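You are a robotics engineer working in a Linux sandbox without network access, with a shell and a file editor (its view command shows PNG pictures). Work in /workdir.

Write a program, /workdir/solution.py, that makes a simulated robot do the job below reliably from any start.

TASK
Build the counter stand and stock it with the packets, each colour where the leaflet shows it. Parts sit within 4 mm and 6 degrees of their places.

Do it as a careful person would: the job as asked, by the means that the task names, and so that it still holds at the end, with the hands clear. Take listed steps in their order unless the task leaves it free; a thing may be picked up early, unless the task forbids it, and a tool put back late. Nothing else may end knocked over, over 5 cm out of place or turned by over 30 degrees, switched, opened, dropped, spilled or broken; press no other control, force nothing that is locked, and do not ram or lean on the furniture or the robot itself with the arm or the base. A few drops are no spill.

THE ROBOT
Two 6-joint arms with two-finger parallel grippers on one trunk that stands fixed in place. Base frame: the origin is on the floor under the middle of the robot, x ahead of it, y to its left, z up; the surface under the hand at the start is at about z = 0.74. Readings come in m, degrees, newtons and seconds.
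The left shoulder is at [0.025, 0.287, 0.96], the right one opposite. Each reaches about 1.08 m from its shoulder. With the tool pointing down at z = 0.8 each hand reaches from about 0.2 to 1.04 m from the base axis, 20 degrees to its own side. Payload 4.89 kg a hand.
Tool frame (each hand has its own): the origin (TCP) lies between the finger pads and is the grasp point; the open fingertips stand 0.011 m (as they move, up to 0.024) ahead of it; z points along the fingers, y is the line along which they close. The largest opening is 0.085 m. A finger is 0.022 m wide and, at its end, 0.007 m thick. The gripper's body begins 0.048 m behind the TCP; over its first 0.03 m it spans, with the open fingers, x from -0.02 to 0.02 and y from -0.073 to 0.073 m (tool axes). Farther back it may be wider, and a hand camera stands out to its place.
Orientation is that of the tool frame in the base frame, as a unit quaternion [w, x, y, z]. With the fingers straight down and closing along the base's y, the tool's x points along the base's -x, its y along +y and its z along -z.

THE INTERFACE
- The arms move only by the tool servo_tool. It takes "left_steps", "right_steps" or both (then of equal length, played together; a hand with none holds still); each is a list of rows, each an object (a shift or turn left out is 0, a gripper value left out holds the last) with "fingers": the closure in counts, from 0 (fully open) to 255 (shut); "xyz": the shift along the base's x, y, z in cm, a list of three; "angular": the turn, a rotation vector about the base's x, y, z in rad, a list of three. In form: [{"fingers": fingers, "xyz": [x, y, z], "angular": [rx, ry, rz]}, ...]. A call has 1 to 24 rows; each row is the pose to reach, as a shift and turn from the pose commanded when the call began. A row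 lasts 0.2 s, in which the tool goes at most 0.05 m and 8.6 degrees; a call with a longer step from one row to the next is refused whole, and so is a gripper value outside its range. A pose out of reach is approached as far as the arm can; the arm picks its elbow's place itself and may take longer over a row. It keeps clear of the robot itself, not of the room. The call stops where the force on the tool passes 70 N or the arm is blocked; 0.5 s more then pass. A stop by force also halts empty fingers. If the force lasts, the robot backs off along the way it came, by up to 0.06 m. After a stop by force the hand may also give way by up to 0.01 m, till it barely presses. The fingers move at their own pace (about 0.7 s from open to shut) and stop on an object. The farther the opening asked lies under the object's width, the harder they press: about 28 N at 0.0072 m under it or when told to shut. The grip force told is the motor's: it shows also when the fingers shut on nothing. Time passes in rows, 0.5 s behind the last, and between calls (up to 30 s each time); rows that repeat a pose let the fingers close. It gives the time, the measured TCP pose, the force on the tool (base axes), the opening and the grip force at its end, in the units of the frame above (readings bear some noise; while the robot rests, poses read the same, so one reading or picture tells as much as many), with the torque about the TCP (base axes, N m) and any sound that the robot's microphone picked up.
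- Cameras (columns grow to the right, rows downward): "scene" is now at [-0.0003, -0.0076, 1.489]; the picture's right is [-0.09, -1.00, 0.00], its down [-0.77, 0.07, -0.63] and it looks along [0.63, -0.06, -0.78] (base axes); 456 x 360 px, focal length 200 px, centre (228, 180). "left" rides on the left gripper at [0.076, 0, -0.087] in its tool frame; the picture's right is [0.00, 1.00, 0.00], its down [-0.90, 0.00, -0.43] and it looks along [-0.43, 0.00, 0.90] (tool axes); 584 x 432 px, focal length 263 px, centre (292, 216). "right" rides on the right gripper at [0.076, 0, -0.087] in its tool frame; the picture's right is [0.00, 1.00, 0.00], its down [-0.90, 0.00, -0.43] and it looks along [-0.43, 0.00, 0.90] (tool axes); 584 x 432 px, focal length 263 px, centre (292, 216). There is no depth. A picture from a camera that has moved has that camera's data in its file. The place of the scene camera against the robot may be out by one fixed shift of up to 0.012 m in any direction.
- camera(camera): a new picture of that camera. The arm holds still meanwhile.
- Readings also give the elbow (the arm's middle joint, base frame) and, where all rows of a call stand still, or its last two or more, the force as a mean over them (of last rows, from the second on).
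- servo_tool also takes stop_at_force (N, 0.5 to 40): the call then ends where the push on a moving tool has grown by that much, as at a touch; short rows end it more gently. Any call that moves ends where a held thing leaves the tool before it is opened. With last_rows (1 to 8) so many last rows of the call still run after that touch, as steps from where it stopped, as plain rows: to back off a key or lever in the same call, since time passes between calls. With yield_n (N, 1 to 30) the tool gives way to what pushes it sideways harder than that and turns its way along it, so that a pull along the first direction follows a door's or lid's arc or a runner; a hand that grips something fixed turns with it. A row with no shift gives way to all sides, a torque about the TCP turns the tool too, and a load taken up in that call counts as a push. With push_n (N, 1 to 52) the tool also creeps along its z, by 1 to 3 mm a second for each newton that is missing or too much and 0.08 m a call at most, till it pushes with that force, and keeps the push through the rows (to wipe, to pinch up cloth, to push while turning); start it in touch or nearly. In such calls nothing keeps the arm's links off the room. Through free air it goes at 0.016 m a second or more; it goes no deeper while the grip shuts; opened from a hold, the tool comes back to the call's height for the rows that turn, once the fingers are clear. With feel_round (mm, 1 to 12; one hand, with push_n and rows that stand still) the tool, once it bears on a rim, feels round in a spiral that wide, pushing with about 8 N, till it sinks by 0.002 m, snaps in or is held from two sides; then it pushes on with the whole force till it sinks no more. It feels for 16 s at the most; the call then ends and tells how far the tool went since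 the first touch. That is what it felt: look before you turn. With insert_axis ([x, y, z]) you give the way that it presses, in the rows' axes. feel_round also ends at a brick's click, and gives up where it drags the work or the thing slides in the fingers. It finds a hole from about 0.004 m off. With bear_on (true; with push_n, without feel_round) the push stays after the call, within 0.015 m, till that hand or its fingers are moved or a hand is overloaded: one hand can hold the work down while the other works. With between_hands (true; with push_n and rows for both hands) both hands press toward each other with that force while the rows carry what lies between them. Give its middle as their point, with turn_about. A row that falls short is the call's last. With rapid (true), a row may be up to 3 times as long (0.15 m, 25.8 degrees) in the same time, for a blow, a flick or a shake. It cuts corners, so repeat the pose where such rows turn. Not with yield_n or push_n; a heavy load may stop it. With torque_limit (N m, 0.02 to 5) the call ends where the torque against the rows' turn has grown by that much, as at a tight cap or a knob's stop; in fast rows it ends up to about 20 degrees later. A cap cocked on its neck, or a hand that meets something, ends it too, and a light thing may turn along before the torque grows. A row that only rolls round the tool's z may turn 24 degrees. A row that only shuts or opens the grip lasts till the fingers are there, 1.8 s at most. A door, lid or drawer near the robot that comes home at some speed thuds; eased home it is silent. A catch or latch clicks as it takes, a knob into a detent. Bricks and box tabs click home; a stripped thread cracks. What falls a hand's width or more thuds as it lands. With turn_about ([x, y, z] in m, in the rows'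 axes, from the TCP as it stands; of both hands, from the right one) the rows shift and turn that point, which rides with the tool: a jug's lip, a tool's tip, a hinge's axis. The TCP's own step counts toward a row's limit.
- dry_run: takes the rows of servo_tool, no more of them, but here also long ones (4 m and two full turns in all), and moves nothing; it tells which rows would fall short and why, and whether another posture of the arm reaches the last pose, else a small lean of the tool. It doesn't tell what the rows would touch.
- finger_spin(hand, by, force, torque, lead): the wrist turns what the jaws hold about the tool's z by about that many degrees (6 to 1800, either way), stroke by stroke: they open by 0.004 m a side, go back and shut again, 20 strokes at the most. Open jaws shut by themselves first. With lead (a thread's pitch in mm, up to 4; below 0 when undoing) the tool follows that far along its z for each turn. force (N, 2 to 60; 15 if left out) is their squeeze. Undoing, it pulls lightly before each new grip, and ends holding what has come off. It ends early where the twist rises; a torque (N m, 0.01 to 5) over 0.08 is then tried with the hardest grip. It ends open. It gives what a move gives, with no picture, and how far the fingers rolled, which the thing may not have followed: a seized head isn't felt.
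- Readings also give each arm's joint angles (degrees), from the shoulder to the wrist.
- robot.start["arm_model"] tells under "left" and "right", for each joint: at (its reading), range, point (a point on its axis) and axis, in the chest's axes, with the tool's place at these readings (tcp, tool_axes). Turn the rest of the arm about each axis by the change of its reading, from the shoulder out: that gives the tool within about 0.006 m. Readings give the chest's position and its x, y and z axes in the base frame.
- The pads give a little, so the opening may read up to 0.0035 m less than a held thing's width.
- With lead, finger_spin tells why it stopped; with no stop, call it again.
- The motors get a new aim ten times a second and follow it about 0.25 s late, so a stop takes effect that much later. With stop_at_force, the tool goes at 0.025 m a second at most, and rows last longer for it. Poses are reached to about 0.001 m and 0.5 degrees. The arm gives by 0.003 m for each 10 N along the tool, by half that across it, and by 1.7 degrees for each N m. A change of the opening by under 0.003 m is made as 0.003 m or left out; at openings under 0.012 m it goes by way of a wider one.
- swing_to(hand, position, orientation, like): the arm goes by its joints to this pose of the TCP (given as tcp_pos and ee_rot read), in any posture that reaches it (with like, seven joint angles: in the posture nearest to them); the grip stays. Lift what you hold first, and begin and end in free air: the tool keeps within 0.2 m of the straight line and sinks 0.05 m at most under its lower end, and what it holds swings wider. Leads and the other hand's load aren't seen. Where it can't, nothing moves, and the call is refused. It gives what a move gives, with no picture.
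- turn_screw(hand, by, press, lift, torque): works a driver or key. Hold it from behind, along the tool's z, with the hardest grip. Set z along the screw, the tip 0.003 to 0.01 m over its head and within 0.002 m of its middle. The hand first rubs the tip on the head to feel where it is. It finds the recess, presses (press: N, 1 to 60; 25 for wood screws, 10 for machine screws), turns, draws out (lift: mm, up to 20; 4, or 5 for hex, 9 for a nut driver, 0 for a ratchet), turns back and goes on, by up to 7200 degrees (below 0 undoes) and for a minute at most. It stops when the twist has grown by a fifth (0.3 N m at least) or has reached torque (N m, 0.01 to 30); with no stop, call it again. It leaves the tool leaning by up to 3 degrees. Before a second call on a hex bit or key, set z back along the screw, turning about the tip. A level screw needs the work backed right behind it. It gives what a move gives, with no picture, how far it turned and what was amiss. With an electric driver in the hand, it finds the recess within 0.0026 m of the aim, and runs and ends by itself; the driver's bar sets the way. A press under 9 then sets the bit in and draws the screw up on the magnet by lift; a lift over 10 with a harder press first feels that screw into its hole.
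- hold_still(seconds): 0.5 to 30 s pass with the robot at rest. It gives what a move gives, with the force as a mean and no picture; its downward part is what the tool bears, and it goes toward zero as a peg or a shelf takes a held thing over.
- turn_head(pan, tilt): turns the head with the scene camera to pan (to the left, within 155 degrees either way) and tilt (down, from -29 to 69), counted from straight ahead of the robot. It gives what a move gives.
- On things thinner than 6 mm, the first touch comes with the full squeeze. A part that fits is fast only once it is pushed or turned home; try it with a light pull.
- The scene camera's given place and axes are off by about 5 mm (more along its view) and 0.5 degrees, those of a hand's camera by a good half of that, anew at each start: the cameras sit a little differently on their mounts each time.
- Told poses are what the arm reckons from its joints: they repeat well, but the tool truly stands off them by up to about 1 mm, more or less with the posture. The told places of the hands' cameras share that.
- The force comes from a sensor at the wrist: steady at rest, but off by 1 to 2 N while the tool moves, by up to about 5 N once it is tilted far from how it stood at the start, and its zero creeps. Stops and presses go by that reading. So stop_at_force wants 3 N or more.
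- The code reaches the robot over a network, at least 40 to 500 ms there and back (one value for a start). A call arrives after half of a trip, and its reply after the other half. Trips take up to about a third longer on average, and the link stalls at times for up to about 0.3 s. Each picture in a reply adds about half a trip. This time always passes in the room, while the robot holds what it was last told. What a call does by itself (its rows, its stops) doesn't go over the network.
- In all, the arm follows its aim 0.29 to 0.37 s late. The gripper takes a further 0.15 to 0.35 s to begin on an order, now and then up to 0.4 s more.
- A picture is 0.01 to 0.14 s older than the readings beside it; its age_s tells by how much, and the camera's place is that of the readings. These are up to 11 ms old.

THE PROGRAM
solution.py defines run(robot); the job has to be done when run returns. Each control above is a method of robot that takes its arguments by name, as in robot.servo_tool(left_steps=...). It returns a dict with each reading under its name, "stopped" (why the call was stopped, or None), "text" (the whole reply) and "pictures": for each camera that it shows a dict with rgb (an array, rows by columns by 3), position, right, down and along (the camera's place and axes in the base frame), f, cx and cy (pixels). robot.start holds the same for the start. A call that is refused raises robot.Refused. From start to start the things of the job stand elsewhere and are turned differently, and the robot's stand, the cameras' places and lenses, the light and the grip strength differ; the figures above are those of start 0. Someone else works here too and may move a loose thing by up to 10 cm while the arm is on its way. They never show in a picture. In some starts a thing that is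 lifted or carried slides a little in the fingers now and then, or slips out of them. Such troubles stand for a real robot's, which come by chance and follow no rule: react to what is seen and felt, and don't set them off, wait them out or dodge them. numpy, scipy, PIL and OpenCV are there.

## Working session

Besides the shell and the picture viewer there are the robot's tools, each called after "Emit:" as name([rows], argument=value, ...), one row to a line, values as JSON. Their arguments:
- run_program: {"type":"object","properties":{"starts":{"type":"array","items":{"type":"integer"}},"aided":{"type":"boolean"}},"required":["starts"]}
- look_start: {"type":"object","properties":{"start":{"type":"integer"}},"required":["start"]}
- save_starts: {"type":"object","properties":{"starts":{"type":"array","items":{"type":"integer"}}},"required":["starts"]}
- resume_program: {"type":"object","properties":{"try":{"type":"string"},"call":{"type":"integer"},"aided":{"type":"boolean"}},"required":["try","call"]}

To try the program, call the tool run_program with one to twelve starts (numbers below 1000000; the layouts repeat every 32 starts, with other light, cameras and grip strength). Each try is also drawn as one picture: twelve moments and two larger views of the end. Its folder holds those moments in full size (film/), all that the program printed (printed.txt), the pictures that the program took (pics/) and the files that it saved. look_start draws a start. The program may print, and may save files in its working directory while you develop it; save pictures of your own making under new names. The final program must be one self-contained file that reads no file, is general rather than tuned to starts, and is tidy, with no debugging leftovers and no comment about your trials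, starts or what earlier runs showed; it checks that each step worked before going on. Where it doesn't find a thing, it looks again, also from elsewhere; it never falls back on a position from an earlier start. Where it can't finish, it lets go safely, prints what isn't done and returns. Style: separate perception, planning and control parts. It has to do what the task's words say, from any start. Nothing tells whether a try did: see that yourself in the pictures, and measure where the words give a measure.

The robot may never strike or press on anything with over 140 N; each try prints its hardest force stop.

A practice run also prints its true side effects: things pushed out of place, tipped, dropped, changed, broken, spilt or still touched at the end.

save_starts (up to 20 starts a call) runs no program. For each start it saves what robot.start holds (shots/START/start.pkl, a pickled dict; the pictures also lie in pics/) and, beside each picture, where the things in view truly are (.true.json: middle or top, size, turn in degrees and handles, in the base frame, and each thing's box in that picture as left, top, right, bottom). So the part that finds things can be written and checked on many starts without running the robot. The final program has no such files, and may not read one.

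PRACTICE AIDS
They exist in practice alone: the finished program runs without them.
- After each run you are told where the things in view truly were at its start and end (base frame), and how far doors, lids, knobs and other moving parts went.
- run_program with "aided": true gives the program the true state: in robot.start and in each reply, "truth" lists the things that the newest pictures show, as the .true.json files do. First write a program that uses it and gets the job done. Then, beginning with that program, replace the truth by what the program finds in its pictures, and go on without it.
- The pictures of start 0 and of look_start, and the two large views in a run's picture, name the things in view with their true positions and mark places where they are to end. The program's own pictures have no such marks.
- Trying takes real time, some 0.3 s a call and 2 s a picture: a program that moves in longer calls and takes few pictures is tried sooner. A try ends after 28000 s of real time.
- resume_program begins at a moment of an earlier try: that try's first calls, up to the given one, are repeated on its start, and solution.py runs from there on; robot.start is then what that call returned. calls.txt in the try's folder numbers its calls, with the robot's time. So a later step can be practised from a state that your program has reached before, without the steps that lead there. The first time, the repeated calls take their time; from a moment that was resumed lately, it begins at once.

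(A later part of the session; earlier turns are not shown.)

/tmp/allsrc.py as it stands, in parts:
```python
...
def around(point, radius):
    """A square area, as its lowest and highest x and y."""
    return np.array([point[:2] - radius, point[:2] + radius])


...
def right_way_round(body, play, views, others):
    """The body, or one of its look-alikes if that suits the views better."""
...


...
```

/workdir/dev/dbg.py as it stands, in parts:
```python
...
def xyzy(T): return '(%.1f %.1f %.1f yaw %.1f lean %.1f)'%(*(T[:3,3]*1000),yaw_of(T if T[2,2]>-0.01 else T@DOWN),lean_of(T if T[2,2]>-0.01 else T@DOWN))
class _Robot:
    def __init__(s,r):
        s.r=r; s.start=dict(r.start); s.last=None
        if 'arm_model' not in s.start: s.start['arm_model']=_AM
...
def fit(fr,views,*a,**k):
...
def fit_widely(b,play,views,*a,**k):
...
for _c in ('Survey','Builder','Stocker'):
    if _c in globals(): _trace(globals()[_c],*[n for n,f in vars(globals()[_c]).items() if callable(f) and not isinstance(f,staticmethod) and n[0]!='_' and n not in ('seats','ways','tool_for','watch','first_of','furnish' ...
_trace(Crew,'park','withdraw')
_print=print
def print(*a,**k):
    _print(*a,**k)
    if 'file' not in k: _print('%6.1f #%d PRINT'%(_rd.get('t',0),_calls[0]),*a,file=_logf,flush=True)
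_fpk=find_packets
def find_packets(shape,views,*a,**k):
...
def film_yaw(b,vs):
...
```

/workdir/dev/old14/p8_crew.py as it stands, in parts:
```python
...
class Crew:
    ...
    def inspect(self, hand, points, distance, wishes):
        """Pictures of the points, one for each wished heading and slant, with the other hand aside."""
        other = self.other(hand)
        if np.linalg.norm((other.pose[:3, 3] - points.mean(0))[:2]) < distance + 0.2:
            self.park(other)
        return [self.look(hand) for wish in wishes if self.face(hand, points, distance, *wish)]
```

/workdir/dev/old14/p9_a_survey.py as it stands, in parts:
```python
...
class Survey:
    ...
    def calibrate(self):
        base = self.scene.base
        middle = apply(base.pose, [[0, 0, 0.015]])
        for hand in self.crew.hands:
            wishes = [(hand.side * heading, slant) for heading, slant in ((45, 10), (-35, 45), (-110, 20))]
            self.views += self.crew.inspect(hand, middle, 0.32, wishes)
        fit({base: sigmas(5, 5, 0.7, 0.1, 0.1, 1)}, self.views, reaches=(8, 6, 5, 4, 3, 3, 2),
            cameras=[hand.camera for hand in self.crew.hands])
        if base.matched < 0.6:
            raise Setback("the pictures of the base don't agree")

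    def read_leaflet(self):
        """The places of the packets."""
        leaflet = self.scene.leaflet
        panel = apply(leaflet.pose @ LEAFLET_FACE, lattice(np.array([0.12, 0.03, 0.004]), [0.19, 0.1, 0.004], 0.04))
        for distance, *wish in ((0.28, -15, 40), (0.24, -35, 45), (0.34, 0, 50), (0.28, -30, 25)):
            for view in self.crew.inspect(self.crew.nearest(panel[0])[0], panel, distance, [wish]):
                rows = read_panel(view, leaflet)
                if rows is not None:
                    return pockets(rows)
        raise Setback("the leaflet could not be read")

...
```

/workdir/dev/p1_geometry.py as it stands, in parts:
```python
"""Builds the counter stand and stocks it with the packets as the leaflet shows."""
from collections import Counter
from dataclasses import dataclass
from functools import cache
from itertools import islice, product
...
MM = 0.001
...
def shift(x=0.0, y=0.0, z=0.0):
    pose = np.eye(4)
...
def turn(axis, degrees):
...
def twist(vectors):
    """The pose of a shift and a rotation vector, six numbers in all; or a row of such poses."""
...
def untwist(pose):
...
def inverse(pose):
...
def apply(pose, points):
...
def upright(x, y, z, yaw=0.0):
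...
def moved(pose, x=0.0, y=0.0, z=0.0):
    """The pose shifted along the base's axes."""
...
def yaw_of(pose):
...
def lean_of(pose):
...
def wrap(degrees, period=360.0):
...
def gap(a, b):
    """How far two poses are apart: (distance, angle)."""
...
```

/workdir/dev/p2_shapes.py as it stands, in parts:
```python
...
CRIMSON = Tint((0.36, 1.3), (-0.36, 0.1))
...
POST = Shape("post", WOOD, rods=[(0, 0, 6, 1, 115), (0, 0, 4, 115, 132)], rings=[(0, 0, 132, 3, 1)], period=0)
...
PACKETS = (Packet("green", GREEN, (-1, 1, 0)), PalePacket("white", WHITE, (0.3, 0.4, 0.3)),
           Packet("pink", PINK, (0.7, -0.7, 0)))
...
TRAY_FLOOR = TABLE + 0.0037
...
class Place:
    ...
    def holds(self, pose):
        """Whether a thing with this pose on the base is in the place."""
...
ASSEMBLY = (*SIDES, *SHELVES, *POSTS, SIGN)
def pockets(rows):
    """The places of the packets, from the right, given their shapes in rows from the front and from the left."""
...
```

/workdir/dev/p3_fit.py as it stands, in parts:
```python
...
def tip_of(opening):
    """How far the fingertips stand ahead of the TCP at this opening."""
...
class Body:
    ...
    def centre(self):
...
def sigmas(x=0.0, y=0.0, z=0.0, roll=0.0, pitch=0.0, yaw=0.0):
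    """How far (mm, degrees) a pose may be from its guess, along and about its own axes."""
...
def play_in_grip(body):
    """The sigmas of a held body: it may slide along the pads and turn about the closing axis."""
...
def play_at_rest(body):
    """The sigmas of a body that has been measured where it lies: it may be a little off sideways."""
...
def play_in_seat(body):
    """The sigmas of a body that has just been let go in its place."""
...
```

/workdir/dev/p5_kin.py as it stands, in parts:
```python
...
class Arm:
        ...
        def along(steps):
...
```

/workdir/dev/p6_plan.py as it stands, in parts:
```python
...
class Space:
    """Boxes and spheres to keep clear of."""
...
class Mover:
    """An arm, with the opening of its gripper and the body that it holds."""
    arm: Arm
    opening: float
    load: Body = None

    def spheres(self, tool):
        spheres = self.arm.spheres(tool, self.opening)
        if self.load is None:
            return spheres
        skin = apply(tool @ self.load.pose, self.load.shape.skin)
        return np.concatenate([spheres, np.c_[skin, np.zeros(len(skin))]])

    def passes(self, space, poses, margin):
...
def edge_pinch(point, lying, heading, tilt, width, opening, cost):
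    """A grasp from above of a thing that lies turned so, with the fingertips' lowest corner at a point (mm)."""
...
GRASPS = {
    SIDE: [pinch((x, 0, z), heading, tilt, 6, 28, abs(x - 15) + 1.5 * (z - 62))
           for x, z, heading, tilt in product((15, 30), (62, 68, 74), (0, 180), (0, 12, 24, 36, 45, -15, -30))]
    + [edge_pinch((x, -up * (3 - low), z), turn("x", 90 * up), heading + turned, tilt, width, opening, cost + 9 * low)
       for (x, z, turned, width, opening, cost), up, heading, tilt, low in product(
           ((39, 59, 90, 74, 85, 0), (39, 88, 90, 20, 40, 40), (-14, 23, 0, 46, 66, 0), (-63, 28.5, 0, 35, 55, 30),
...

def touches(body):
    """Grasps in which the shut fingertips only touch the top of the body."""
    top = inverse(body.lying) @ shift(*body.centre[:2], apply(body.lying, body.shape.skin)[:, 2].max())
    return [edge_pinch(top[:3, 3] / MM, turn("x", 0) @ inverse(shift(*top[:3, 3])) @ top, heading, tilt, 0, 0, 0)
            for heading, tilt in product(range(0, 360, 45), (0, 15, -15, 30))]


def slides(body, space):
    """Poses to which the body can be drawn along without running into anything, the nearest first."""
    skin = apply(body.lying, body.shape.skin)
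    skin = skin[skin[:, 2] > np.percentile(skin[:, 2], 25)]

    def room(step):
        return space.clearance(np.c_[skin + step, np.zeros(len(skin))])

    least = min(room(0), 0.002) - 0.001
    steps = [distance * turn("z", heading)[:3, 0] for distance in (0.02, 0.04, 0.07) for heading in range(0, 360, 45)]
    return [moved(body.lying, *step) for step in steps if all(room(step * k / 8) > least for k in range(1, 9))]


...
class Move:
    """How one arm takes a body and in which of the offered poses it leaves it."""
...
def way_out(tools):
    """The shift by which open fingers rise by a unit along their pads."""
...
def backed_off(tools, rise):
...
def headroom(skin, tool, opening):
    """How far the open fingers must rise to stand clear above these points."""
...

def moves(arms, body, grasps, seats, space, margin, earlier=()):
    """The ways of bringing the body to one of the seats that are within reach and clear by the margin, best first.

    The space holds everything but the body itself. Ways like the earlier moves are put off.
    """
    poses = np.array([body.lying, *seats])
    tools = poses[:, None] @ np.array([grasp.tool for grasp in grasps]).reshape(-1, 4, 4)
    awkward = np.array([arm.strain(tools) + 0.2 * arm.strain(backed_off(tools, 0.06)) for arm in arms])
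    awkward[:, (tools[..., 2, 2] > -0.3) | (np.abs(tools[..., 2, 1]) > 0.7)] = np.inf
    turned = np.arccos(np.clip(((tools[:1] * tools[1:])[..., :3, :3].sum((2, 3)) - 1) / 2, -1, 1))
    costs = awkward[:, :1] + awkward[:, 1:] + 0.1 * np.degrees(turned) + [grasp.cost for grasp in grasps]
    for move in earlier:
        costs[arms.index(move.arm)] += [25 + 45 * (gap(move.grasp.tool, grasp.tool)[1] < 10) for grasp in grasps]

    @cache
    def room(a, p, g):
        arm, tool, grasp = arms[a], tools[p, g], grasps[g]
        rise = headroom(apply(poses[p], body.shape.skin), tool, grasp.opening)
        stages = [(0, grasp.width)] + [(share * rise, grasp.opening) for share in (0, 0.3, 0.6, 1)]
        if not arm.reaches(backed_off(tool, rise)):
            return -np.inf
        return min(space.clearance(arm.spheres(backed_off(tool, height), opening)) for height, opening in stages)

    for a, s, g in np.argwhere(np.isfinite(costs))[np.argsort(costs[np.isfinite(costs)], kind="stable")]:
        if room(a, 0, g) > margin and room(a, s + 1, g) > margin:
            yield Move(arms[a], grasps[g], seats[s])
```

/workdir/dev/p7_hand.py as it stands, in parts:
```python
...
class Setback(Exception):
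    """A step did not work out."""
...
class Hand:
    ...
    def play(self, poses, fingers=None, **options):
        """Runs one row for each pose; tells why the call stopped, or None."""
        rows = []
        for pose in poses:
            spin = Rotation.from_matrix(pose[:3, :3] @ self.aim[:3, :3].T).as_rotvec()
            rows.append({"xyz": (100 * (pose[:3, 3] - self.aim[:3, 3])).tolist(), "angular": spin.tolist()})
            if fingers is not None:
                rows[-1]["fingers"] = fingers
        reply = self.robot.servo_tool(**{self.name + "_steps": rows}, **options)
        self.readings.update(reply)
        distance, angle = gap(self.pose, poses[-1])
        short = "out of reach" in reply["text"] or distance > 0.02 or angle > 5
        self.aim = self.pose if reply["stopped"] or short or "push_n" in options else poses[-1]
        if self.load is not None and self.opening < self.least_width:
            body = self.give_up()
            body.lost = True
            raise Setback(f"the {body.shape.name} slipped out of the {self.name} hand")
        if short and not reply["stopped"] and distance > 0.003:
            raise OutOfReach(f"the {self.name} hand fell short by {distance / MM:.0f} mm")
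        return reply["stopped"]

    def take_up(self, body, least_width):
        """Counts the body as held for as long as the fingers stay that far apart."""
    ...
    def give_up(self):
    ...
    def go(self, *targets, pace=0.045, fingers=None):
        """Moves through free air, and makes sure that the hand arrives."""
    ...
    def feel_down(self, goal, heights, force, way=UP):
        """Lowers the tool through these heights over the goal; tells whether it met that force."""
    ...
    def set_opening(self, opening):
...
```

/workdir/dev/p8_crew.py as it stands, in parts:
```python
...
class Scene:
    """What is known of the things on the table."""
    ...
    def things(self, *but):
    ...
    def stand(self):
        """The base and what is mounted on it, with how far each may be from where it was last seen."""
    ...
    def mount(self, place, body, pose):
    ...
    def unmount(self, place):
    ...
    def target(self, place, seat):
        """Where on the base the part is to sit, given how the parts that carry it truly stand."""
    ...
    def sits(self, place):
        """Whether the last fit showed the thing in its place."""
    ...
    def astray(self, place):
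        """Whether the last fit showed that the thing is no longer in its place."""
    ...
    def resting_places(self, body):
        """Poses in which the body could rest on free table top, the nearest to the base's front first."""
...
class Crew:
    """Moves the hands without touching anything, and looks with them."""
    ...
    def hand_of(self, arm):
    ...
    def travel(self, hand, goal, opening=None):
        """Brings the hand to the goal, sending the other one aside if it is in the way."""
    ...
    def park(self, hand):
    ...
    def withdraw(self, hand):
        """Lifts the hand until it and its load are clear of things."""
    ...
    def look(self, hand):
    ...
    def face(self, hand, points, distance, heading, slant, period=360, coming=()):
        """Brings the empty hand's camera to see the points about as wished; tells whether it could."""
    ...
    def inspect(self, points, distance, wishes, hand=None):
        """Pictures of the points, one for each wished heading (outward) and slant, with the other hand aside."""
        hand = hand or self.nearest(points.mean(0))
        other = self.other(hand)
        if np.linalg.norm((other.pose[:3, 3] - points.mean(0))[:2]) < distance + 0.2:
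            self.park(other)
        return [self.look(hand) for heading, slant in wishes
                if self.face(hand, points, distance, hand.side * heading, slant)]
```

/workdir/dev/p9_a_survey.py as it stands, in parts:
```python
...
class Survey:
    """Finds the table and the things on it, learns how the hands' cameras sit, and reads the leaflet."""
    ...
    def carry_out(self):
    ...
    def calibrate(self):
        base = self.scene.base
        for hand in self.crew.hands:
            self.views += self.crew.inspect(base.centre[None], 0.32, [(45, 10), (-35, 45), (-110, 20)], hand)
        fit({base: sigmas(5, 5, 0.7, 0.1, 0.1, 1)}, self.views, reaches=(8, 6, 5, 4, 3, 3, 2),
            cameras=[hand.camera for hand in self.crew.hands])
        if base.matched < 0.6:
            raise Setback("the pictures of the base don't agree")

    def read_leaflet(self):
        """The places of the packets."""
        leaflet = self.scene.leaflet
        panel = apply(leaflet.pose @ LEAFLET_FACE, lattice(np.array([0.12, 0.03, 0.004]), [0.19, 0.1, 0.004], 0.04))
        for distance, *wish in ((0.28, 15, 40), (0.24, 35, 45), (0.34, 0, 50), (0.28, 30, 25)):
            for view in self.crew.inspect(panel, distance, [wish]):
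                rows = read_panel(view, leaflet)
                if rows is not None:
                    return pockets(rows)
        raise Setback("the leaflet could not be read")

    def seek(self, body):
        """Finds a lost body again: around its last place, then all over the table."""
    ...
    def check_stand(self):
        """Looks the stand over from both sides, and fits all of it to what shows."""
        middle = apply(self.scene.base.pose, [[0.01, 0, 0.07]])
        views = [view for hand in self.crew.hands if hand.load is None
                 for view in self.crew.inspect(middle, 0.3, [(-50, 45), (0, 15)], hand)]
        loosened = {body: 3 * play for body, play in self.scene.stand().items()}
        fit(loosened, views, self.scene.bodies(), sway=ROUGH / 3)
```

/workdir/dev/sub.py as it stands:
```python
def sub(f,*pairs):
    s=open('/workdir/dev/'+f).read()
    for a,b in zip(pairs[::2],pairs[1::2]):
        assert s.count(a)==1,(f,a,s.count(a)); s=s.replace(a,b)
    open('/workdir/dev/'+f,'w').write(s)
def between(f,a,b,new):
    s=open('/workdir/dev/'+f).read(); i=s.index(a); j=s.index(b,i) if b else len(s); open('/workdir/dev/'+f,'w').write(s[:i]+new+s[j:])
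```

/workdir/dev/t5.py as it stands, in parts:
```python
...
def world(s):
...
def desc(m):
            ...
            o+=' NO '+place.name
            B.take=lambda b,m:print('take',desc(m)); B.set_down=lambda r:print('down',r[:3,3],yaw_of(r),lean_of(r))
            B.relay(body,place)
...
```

```bash
cd /workdir/dev; cp p9_b_handle.py /tmp/p9_b_old.py; cat > p9_b_handle.py <<'EOF'


# =====================================================================================
# The job, second part: building the stand.
# =====================================================================================

TRIES_IN_A_ROW, MOST_TRIES = 3, 9
TWO_HANDED = sigmas(1.2, 1.2, 1.2, 0.2, 0.2, 0.2)
FEELING = sorted((0.9 * MM * np.array(spot) for spot in product(range(-2, 3), repeat=2) if np.hypot(*spot) < 2.5),
                 key=np.linalg.norm)


def broad_side(skin):
    """The heading, within a half turn, of a look at the broad side of these points."""
    x, y = np.linalg.svd(skin[:, :2] - skin[:, :2].mean(0), full_matrices=False)[2][1]
    return wrap(np.degrees(np.arctan2(y, x)), 180)


class Builder:
    """Takes a part, lines it up by sight, seats it and checks it; after a setback it tries again."""

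    margins, standoff = (0.002, 0.0), 0.02

    def __init__(self, crew, survey):
        self.crew, self.scene, self.survey = crew, crew.scene, survey
        self.places, self.tries, self.failed = (), Counter(), []
        self.hand, self.body, self.move = crew.hands[0], None, None
        self.origin = self.bound_for = self.seat = None

    @property
    def vacant(self):
        return [place for place in self.places if place not in self.scene.mounted]

    def work_through(self, places):
        """Fills the places and ends with empty hands; tells whether all of them are filled."""
        self.places = places
        while self.vacant and self.tries[place := self.next_place()] < MOST_TRIES:
            try:
                self.fill(place)
            except Setback as setback:
                print(f"{place.name}: {setback}")
                self.tries[place] += 1
                self.recover(start_over=self.tries[place] % TRIES_IN_A_ROW == 0)
        self.unload()
        return not self.vacant

    def next_place(self):
        return self.vacant[0]

    def fill(self, place):
        if self.scene.base.lost:
            self.survey.seek(self.scene.base)
        if self.bound_for is not place:
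            self.unload()
        if self.hand.load is None:
            self.fetch(place)
        if self.hand.load is not None:
            self.line_up(lambda: self.scene.base.pose @ self.scene.target(place, self.seat), place.depth)
            self.set_in(self.scene.base.pose @ self.scene.target(place, self.seat), place.depth)
            self.leave(place)

    def recover(self, start_over):
        """Gets the hands clear; after a fall, finds the thing and sees what it has done to the stand."""
        if start_over:
            self.bound_for = None
        if self.move is not None and not self.move.body.lost:
            self.failed.append(self.move)
        try:
            self.crew.park(self.crew.other(self.hand))
            self.crew.withdraw(self.hand)
            if self.body in self.scene.loose and self.body.lost:
                self.survey.seek(self.body)
                self.review()
        except Setback as setback:
            print(f"While recovering: {setback}")

    def review(self):
        """Checks the stand, and counts what has left its place as loose again."""
        self.survey.check_stand()
        for place in [place for place in self.scene.mounted if self.scene.astray(place)]:
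            body = self.scene.unmount(place)
            body.lost = body.matched < 0.6

    # Choosing and planning -------------------------------------------------------------

    def fetch(self, place):
        """Takes a loose thing in a grip that can bring it to the place, unless it proves to be in a place already."""
        self.move = None
        body = self.body = self.choose(place)
        if body.lost:
            self.survey.seek(body)
        for _ in range(4):
            self.examine(body)
            if self.adopt(body):
                return
            move = self.plan(body, place)
            if move is not None:
                self.take(move)
                self.bound_for, self.seat = place, inverse(self.scene.base.pose) @ move.seat
                return
            self.relay(body, place)
        raise Setback(f"no grip brings the {body.shape.name} to its place")

    def choose(self, place):
        """The thing that has been in hand, or else one that can be brought straight to the place."""
        bodies = [body for body in self.scene.loose if body.shape is place.shape]
        known = [body for body in bodies if not body.lost]
        if self.body in known and self.tries[place] < TRIES_IN_A_ROW:
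            return self.body
        known.sort(key=lambda body: sum(move.body is body for move in self.failed))
        return next((body for body in known if self.plan(body, place) is not None), (known or bodies)[0])

    def adopt(self, body):
        """Counts the body as mounted if it sits in a vacant place; tells whether it does."""
        pose = inverse(self.scene.base.pose) @ body.pose
        for place in self.vacant:
            if place.shape is body.shape and place.holds(pose):
                self.scene.mount(place, body, pose)
                return True
        return False

    def seats(self, place):
        return place.seats()

    def ways(self, body, grasps, seats):
        arms, space = [hand.arm for hand in self.crew.hands], Space(self.scene.bodies(body))
        for margin in self.margins:
            yield from moves(arms, body, grasps, seats, space, margin, self.failed)

    def plan(self, body, place):
        seats = [self.scene.base.pose @ seat for seat in self.seats(place)]
        return next(self.ways(body, GRASPS[body.shape], seats), None)

    def stopover(self, body, place, grasps, seats):
        """A move to one of these poses; if there is one, to a pose from which a grip leads on to the place."""
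        start, tried = body.pose, {}
        for move in list(islice(self.ways(body, grasps, seats), 1500)):
            if id(move.seat) not in tried:
                tried[id(move.seat)], body.pose = move, move.seat
                onward = self.plan(body, place)
                body.pose = start
                if onward is not None:
                    return move
        return next(iter(tried.values()), None)

    def relay(self, body, place):
        """Sets the body down on free table top or, if the fingers can't get round it, draws it along."""
        if move := self.stopover(body, place, GRASPS[body.shape], list(self.scene.resting_places(body))):
            self.take(move)
            self.set_down(move.seat)
        elif move := self.stopover(body, place, touches(body), self.slides(body, place)):
            self.drag(move)
        else:
            raise Setback(f"the fingers can't get at the {body.shape.name}")
        self.move, self.failed = None, []

    def slides(self, body, place):
        return slides(body, Space(self.scene.bodies(body)))

    # Taking things ---------------------------------------------------------------------

    def examine(self, body):
        """Measures from close by how the body lies."""
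        skin, others = apply(body.pose, body.shape.skin), self.scene.bodies(body)
        heading, apart = (broad_side(skin), 20) if body.shape.tint is CRIMSON else (0, 40)
        views = self.crew.inspect(skin[::len(skin) // 20], 0.26, [(heading + apart, 38), (heading - apart, 38)])
        fit_widely(body, sigmas(4, 4, 3, 1.5, 1.5, 1.5), views, others)
        if body.matched < 0.5:
            self.lose(body)
        if lean_of(body.pose) < 3 and abs(body.pose[2, 3] - TRAY_FLOOR) < 0.002:
            body.pose = upright(*body.centre[:2], TRAY_FLOOR, yaw_of(body.pose))
            fit({body: play_at_rest(body)}, views, others)
        elif lean_of(body.pose) > 20:
            body.pose = right_way_round(body, sigmas(4, 4, 4, 1, 1, 1), views, others).pose
            if body.shape is POST:
                body.pose = body.pose @ turn("z", np.degrees(np.arctan2(-body.pose[2, 0], body.pose[2, 1])))

    @staticmethod
    def lose(body):
        body.lost = True
        raise Setback(f"the {body.shape.name} is not where it was")

    def approach(self, move):
        """Brings the fingers over the body; tells the tool's pose at it, and how far above that the tool is."""
        self.move, self.hand, self.bound_for = move, self.crew.hand_of(move.arm), None
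        body, grasp = move.body, move.grasp
        rise = headroom(apply(body.pose, body.shape.skin), body.pose @ grasp.tool, grasp.opening)
        self.crew.travel(self.hand, backed_off(body.pose @ grasp.tool, rise), grasp.opening)
        self.confirm(body, self.crew.look(self.hand))
        self.hand.go(backed_off(body.pose @ grasp.tool, rise))
        return body.pose @ grasp.tool, rise

    def confirm(self, body, view):
        """Makes sure, from right above it, that the body is still there."""
        fit({body: play_at_rest(body)}, [view], self.scene.bodies())
        if body.seen > 20 and body.matched < 0.35:
            self.lose(body)

    def take(self, move):
        tool, rise = self.approach(move)
        hand, body, grasp = self.hand, move.body, move.grasp
        if hand.feel_down(tool, [*np.linspace(rise, 0, int(rise / 0.005) + 2)[1:], 0], 5, way_out(tool)):
            if hand.pose[2, 3] - tool[2, 3] > 0.002:
                hand.go(backed_off(tool, rise), pace=0.012)
                raise Setback(f"the fingers met something at the {body.shape.name}")
            hand.go(backed_off(hand.pose, tip_of(grasp.width) - tip_of(grasp.opening) + 0.0005))
        least_width = self.squeeze()
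        if not least_width < hand.opening < grasp.width + 0.004:
            hand.set_opening(grasp.opening)
            hand.go(backed_off(tool, rise), pace=0.012)
            raise Setback(f"the fingers missed the {body.shape.name}")
        self.origin = body.pose
        hand.take_up(body, least_width)
        hand.go(moved(hand.aim, z=0.04), pace=0.012)

    def squeeze(self):
        """Closes the fingers; tells the least opening that they can have with the thing between them."""
        self.hand.set_opening(0)
        return self.move.grasp.width - 0.003

    def drag(self, move):
        """Draws the body along under the shut fingertips, pressing lightly."""
        tool, rise = self.approach(move)
        hand, body = self.hand, move.body
        hand.go(moved(tool, z=0.005), pace=0.008)
        if hand.feel_down(tool, np.arange(4.5, -6, -0.5) * MM, 3):
            hand.play(hand.way([moved(hand.aim, *(move.seat - body.pose)[:3, 3])], 0.005), push_n=4)
            body.pose = move.seat
        hand.go(moved(hand.aim, z=rise), pace=0.012)

    # Placing things --------------------------------------------------------------------

    def tool_for(self, pose):
        """The tool's pose when what it holds has this pose."""
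        return pose @ inverse(self.hand.load.pose)

    def line_up(self, target, depth):
        """Brings the held thing right over the pose that target() tells, with the other hand watching."""
        hand, other, base = self.hand, self.crew.other(self.hand), self.scene.base
        body, hover = hand.load, depth + 0.009
        self.measure([hand])
        goal = self.tool_for(target())
        self.crew.travel(hand, moved(goal, z=hover + max(self.standoff, 0.011)))
        hand.go(moved(goal, z=hover + self.standoff), pace=0.01)
        watching = self.crew.face(other, *self.watch(apply(moved(target(), z=hover), body.shape.skin)),
                                  coming=[goal, moved(goal, z=0.09)])
        for _ in range(5):
            self.measure([hand, other] if watching else [hand])
            if base.seen > 200 and base.matched < 0.4:
                self.lose(base)
            over = moved(self.tool_for(target()), z=hover)
            distance, angle = gap(hand.pose @ body.pose, over @ body.pose)
            hand.go(over, pace=0.005)
            if distance < 0.002 and angle < 1:
                return

    def watch(self, skin):
        """What the other hand is to see, and from where: facing the held part's broad side."""
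        closing = np.degrees(np.arctan2(self.hand.pose[1, 1], self.hand.pose[0, 1]))
        heading = closing if self.hand.load.shape is POST else broad_side(skin)
        return skin[skin[:, 2] <= np.median(skin[:, 2])][::3], 0.27, heading, 55, 180

    def measure(self, hands):
        """Fits the held thing, and the stand, to what these hands see. The pads keep it to their plane."""
        body, views = self.hand.load, [self.crew.look(hand) for hand in hands]
        body.pose = twist(untwist(body.pose @ self.move.grasp.tool) * (1, 0, 1, 0, 1, 0)) @ inverse(self.move.grasp.tool)
        options = dict(reaches=(9, 7, 5, 3, 2, 2), sway=TWO_HANDED, anchor=views[0])
        fit_widely(body, play_in_grip(body), views, self.scene.bodies(), **options)
        fit({body: play_in_grip(body)} | self.scene.stand(), views, self.scene.bodies(), **options)

    def lower(self, pose, depth):
        """Lowers the held thing toward this pose, feeling about for the way in if it lands on a rim."""
        hand, goal = self.hand, self.tool_for(pose)
        for dx, dy in FEELING:
            spot = moved(goal, dx, dy)
            if dx or dy:
                hand.play([moved(hand.aim, z=0.003), moved(spot, z=hand.aim[2, 3] - goal[2, 3] + 0.003)])
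            heights = [*np.arange(hand.aim[2, 3] - goal[2, 3], depth + 0.003, -0.0025),
                       *(depth + np.arange(2, -4, -1) * MM), *np.arange(depth - 0.005, -0.003, -0.002)]
            hand.feel_down(spot, heights, 4)
            if hand.pose[2, 3] - goal[2, 3] < depth - 0.003:
                return spot
        raise Setback("it missed its seat")

    def set_in(self, pose, depth):
        """Lowers the part into its seat and presses it home."""
        hand, goal = self.hand, self.lower(pose, depth)
        hand.feel_down(goal, np.arange(hand.pose[2, 3] - goal[2, 3], -0.01, -0.0015), 18)
        if hand.pose[2, 3] - goal[2, 3] > depth / 2:
            raise Setback("it did not go home")
        hand.play([hand.pose] * 2)

    def let_go(self):
        """Opens the fingers and lifts them clear."""
        hand, body, opening = self.hand, self.hand.give_up(), self.move.grasp.opening
        rise = headroom(apply(body.pose, body.shape.skin), hand.aim, opening)
        hand.set_opening(opening)
        hand.go(backed_off(hand.aim, rise), pace=0.02)

    def leave(self, place):
        """Lets go, and makes sure that the thing sits in its place."""
        body, pose = self.hand.load, self.scene.target(place, self.seat)
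        self.let_go()
        self.scene.mount(place, body, moved(pose, z=place.pose[2, 3] - pose[2, 3]))
        views = [self.crew.look(hand) for hand in (self.hand, self.crew.other(self.hand))]
        fit(self.scene.stand() | {body: play_in_seat(body)}, views, self.scene.bodies(),
            sway=TWO_HANDED, anchor=views[0])
        if not self.scene.sits(place):
            self.survey.check_stand()
        if not self.scene.sits(place):
            self.scene.unmount(place).lost = body.matched < 0.6
            raise Setback("it does not sit right")

    def set_down(self, rest):
        """Lays the held thing down in this pose."""
        body = self.hand.load
        self.line_up(lambda: rest, 0.022)
        self.lower(rest, 0.008)
        self.let_go()
        body.pose = rest

    def unload(self):
        """Lays what the hand holds back where it came from, or else on whatever is under it."""
        hand, body = self.hand, self.hand.load
        if body is not None:
            with suppress(Setback):
                self.set_down(self.origin)
        if hand.load is not None:
            with suppress(Setback):
                hand.feel_down(hand.aim, -np.arange(0.003, 0.4, 0.003), 4)
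            if hand.load is not None:
                self.let_go()
            body.lost = True


# =====================================================================================
# The job, third part: stocking the stand.
# =====================================================================================

class Stocker(Builder):
    """Takes a packet lightly by two edges of its film, and lets it into its pocket from the walls' height."""

    margins, standoff = (0.0015,), 0.0

    def __init__(self, crew, survey):
        super().__init__(crew, survey)
        self.close_ups = []

    def next_place(self):
        """Puts a pocket that gives trouble off until the others are filled."""
        return min(self.vacant, key=lambda place: self.tries[place] // TRIES_IN_A_ROW)

    def choose(self, place):
        """A packet that lies over the pocket has to be the one, or else has to leave first."""
        for body in self.scene.loose:
            if not body.lost and np.abs(self.way_home(body, place)).max() < 0.04:
                if body.shape is not place.shape:
                    raise Setback(f"a {body.shape.name} is in the way")
                return body
        return super().choose(place)

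    def way_home(self, body, place):
        return (self.scene.base.pose @ place.pose - body.pose)[:3, 3]

    def seats(self, place):
        return [moved(seat, z=place.depth - 0.001) for seat in place.seats()]

    def slides(self, body, place):
        """A packet that hangs on the wall of its pocket is drawn into it."""
        way = self.way_home(body, place)
        return [moved(body.pose, *way[:2])] if np.abs(way).max() < 0.04 else super().slides(body, place)

    def examine(self, body):
        """Finds the packet's middle, its height and its turn from close by."""
        views = self.close_ups = self.crew.inspect(body.centre[None], 0.18, [(0, 35), (0, 0)])
        floors = body.pose[2, 3] + np.arange(-0.006, 0.007, 0.003)
        others = [other for other in self.scene.things(body) if other.shape in PACKETS]
        found = views and find_packets(body.shape, views, floors, around(body.centre, 0.02), others)
        if not found:
            self.lose(body)
        yaw, body.pose = yaw_of(body.pose), found[0].pose
        fit_widely(body, sigmas(2, 2, 2), views, (), reaches=(5, 4, 3, 2))
        body.pose = body.pose @ turn("z", yaw + wrap(film_yaw(body, views) - yaw, 90))

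    def confirm(self, body, view):
        start = body.pose
        fit({body: sigmas(3, 3, 0.1)}, [view])
        if body.seen > 20 and body.matched < 0.45 or gap(start, body.pose)[0] > 0.007:
            self.lose(body)
        body.pose = body.pose @ turn("z", wrap(film_yaw(body, self.close_ups + [view]) - yaw_of(body.pose), 90))

    def squeeze(self):
        self.hand.set_opening(0.052)
        return 0.054

    def tool_for(self, pose):
        """Allows for a slide across the fingers only: their tips have to stay above the pocket's walls."""
        held = inverse(self.move.grasp.tool)
        slide = (inverse(held) @ self.hand.load.pose)[:3, 3] * (1, 1, 0)
        return pose @ inverse(held @ shift(*slide))

    def line_up(self, target, depth):
        super().line_up(target, 0.01)

    def watch(self, skin):
        return skin[::8], 0.3, 55 * self.hand.side, 45, 360

    def set_in(self, pose, depth):
        hand, goal = self.hand, self.tool_for(pose)
        hand.feel_down(goal, [*np.arange(hand.pose[2, 3] - goal[2, 3], 0, -0.0025)[1:], 0, 0], 3.5)
        if hand.pose[2, 3] - goal[2, 3] > 0.005:
            raise Setback("it met something above its pocket")


# =====================================================================================
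# The job as a whole.
# =====================================================================================

def run(robot):
    scene = Scene()
    crew = Crew(robot, scene)
    survey = Survey(crew)
    builder, stocker = Builder(crew, survey), Stocker(crew, survey)
    stock = None
    try:
        survey.carry_out()
        for _ in range(3):
            if not builder.work_through(ASSEMBLY):
                break
            stock = stock or survey.read_leaflet()
            stocker.work_through(stock)
            stocker.review()
            if len(scene.mounted) == len(ASSEMBLY) + len(stock):
                break
        for hand in crew.hands:
            crew.park(hand)
    except Setback as setback:
        print(f"Stopped: {setback}.")
    undone = [place.name for place in (*ASSEMBLY, *(stock or ())) if place not in scene.mounted]
    undone += [] if stock else ["packets"]
    print("Not done: " + ", ".join(undone) if undone else "The stand is built and stocked.")
EOF
python3 - <<'EOF'
exec(open('/workdir/dev/sub.py').read())
sub('p1_geometry.py','from collections import Counter\n','from collections import Counter\nfrom contextlib import suppress\n')
between('p6_plan.py','def touches(body):','def slides(','''def touches(body):
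    """Grasps in which the shut fingertips only touch the top of the body."""
    top = apply(inverse(body.pose), (*body.centre[:2], apply(body.pose, body.shape.skin)[:, 2].max()))
    return [edge_pinch(top / MM, moved(body.pose, *-body.pose[:3, 3]), heading, tilt, 0, 0, 0)
            for heading, tilt in product(range(0, 360, 45), (0, 15, -15, 30))]


''')
sub('p6_plan.py','''    arm: Arm
    grasp: Grasp
    seat''','''    arm: Arm
    body: Body
    grasp: Grasp
    seat''','yield Move(arms[a], grasps[g], seats[s])','yield Move(arms[a], body, grasps[g], seats[s])',
'margin, earlier=()):','margin, failed):','Ways like the earlier moves are put off.','Ways like those that have failed with it are put off.',
'''    for move in earlier:
''','''    for move in (move for move in failed if move.body is body):
''')
sub('p7_hand.py','''        reply = self.robot.servo_tool(**{self.name + "_steps": rows}, **options)
''','''        try:
            reply = self.robot.servo_tool(**{self.name + "_steps": rows}, **options)
        except self.robot.Refused as refusal:
            raise Setback(f"the {self.name} hand refused a move: {refusal}") from refusal
''')
sub('p8_crew.py','each wished heading (outward) and slant','each wished heading and slant','''        return [self.look(hand) for heading, slant in wishes
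                if self.face(hand, points, distance, hand.side * heading, slant)]''','''        return [self.look(hand) for heading, slant in wishes if self.face(hand, points, distance, heading, slant)]''')
sub('p9_a_survey.py','''            self.views += self.crew.inspect(base.centre[None], 0.32, [(45, 10), (-35, 45), (-110, 20)], hand)
''','''            wishes = [(hand.side * heading, slant) for heading, slant in ((45, 10), (-35, 45), (-110, 20))]
            self.views += self.crew.inspect(base.centre[None], 0.32, wishes, hand)
''','((0.28, 15, 40), (0.24, 35, 45), (0.34, 0, 50), (0.28, 30, 25))','((0.28, -15, 40), (0.24, -35, 45), (0.34, 0, 50), (0.28, -30, 25))',
'[(-50, 45), (0, 15)], hand)]','[(-50 * hand.side, 45), (0, 15)], hand)]')
sub('dbg.py',"s.r=r; s.start=dict(r.start); s.last=None","s.r=r; s.start=dict(r.start); s.last=None; s.Refused=r.Refused",
"('seats','ways','tool_for','watch','first_of',","('seats','ways','tool_for','watch','next_place','way_home','slides','stopover','adopt','unload','approach',",
'''    _print(*a,**k)
    if 'file' not in k: _print(''','''    if 'file' in k: return _print(*a,**k)
    _said[str(a)[:70]]+=1
    if _said[str(a)[:70]]<3 and len(_said)<12 or str(a[0]).startswith(('Not done','The stand','Stopped')): _print('%.0f'%_rd.get('t',0),*a,**k)
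    _print(''',"_print=print\n","_print=print; _said=Counter()\n")
sub('t5.py',"B.take=lambda b,m:print","B.take=lambda m:print")
EOF
grep -n "crew.inspect\|def inspect" p*.py | head -20; ./mk.sh e0.py; cat > /tmp/t5b.py <<'EOF'
exec(open('/workdir/dev/t5.py').read().split("if __name__")[0])
for s in map(int,sys.argv[1:]):
    scene,crew,sv=world(s); B=Builder(crew,sv); t0=time.time(); o=''
    for place in ASSEMBLY:
        bs=[b for b in scene.loose if b.shape is place.shape]
        if not bs: continue
        m=B.plan(bs[0],place)
        if m is None: o+=' NO '+place.name
        scene.mount(place,bs[0],place.pose)
    S=Stocker(crew,sv); P=pockets([[PACKETS[0]]*3]*3); S.places=P
    S.take=lambda m:print('   take',desc(m)); S.set_down=lambda r:print('   down',xyzy(r)); S.drag=lambda m:print('   drag',desc(m),xyzy(m.body.pose),xyzy(m.seat))
    for b in list(scene.loose):
        n=sum(S.plan(b,place) is not None for place in P); o+=' %d'%n
        if n<9:
            print('  ',xyzy(b.pose),n)
            try: S.relay(b,next(p for p in P if S.plan(b,p) is None))
            except Setback as e: print('   ',e)
    print(s,'%.1f'%(time.time()-t0),o,flush=True)
EOF
cp /tmp/t5b.py t5b.py; (timeout 550 python3 t5b.py $(seq 0 15) > /tmp/o1.txt 2>&1 & timeout 550 python3 t5b.py $(seq 16 31) > /tmp/o2.txt 2>&1; wait); cat /tmp/o1.txt /tmp/o2.txt
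```

```text
p8_crew.py:159:    def inspect(self, points, distance, wishes, hand=None):
p9_a_survey.py:90:            self.views += self.crew.inspect(base.centre[None], 0.32, wishes, hand)
p9_a_survey.py:101:            for view in self.crew.inspect(panel, distance, [wish]):
p9_a_survey.py:110:        views = self.crew.inspect(spot[None], 0.34, [(70, 35), (0, 35), (-70, 35), (0, 0)])
p9_a_survey.py:137:                 for view in self.crew.inspect(middle, 0.3, [(-50 * hand.side, 45), (0, 15)], hand)]
p9_b_handle.py:166:        views = self.crew.inspect(skin[::len(skin) // 20], 0.26, [(heading + apart, 38), (heading - apart, 38)])
p9_b_handle.py:375:        views = self.close_ups = self.crew.inspect(body.centre[None], 0.18, [(0, 35), (0, 0)])
0 1.3  9 9 9 9 9 9 9 9
1 1.1  9 9 9 9 9 9 9 9
2 1.3  9 9 9 9 9 9 9 9
3 1.4  9 9 9 9 9 9 9 9
4 1.3  9 9 9 9 9 9 9 9
5 1.4  9 9 9 9 9 9 9 9
6 1.1  9 9 9 9 9 9 9 9
7 1.5  9 9 9 9 9 9 9 9
8 2.1  NO header 9 9 9 9 9 9 9 9
9 1.2  9 9 9 9 9 9 9 9
10 1.9  9 9 9 9 9 9 9 9 9
   (550.0 -418.0 744.0 yaw 6.0 lean 0.0) 0
   drag R h-51 t0 c100 (550.0 -418.0 744.0 yaw 6.0 lean 0.0) (570.0 -418.0 744.0 yaw 6.0 lean 0.0)
11 6.6  0 9 9 9 9 9 9 9
12 1.1  9 9 9 9 9 9 9 9 9
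13 1.9  9 9 9 9 9 9 9 9
14 1.1  9 9 9 9 9 9 9 9
15 2.1  9 9 9 9 9 9 9 9
16 1.0  9 9 9 9 9 9 9 9
17 4.5  9 9 9 9 9 9 9 9 9
   (551.0 -374.0 744.0 yaw 30.0 lean 0.0) 0
   drag R h-30 t0 c100 (551.0 -374.0 744.0 yaw 30.0 lean 0.0) (571.0 -374.0 744.0 yaw 30.0 lean 0.0)
18 7.8  9 9 9 9 0 9 9 9
19 1.4  9 9 9 9 9 9 9 9
20 1.0  9 9 9 9 9 9 9 9
   (548.0 -514.0 744.0 yaw 7.0 lean 0.0) 0
   drag R h-52 t0 c100 (548.0 -514.0 744.0 yaw 7.0 lean 0.0) (568.0 -514.0 744.0 yaw 7.0 lean 0.0)
21 8.3  0 9 9 9 9 9 9 9
22 1.1  9 9 9 9 9 9 9 9
23 1.6  9 9 9 9 9 9 9 9
24 3.3  9 9 9 9 9 9 9 9
25 1.8  9 9 9 9 9 9 9 9
26 1.6  9 9 9 9 9 9 9 9
27 4.4  9 9 9 9 9 9 9 9
   (853.0 -412.0 744.0 yaw 6.0 lean 0.0) 0
   drag R h-51 t0 c100 (853.0 -412.0 744.0 yaw 6.0 lean 0.0) (833.0 -412.0 744.0 yaw 6.0 lean 0.0)
28 5.7  9 0 9 9 9 9 9 9
29 1.2  9 9 9 9 9 9 9 9
30 2.3  9 9 9 9 9 9 9 9
31 1.5  9 9 9 9 9 9 9 9
```

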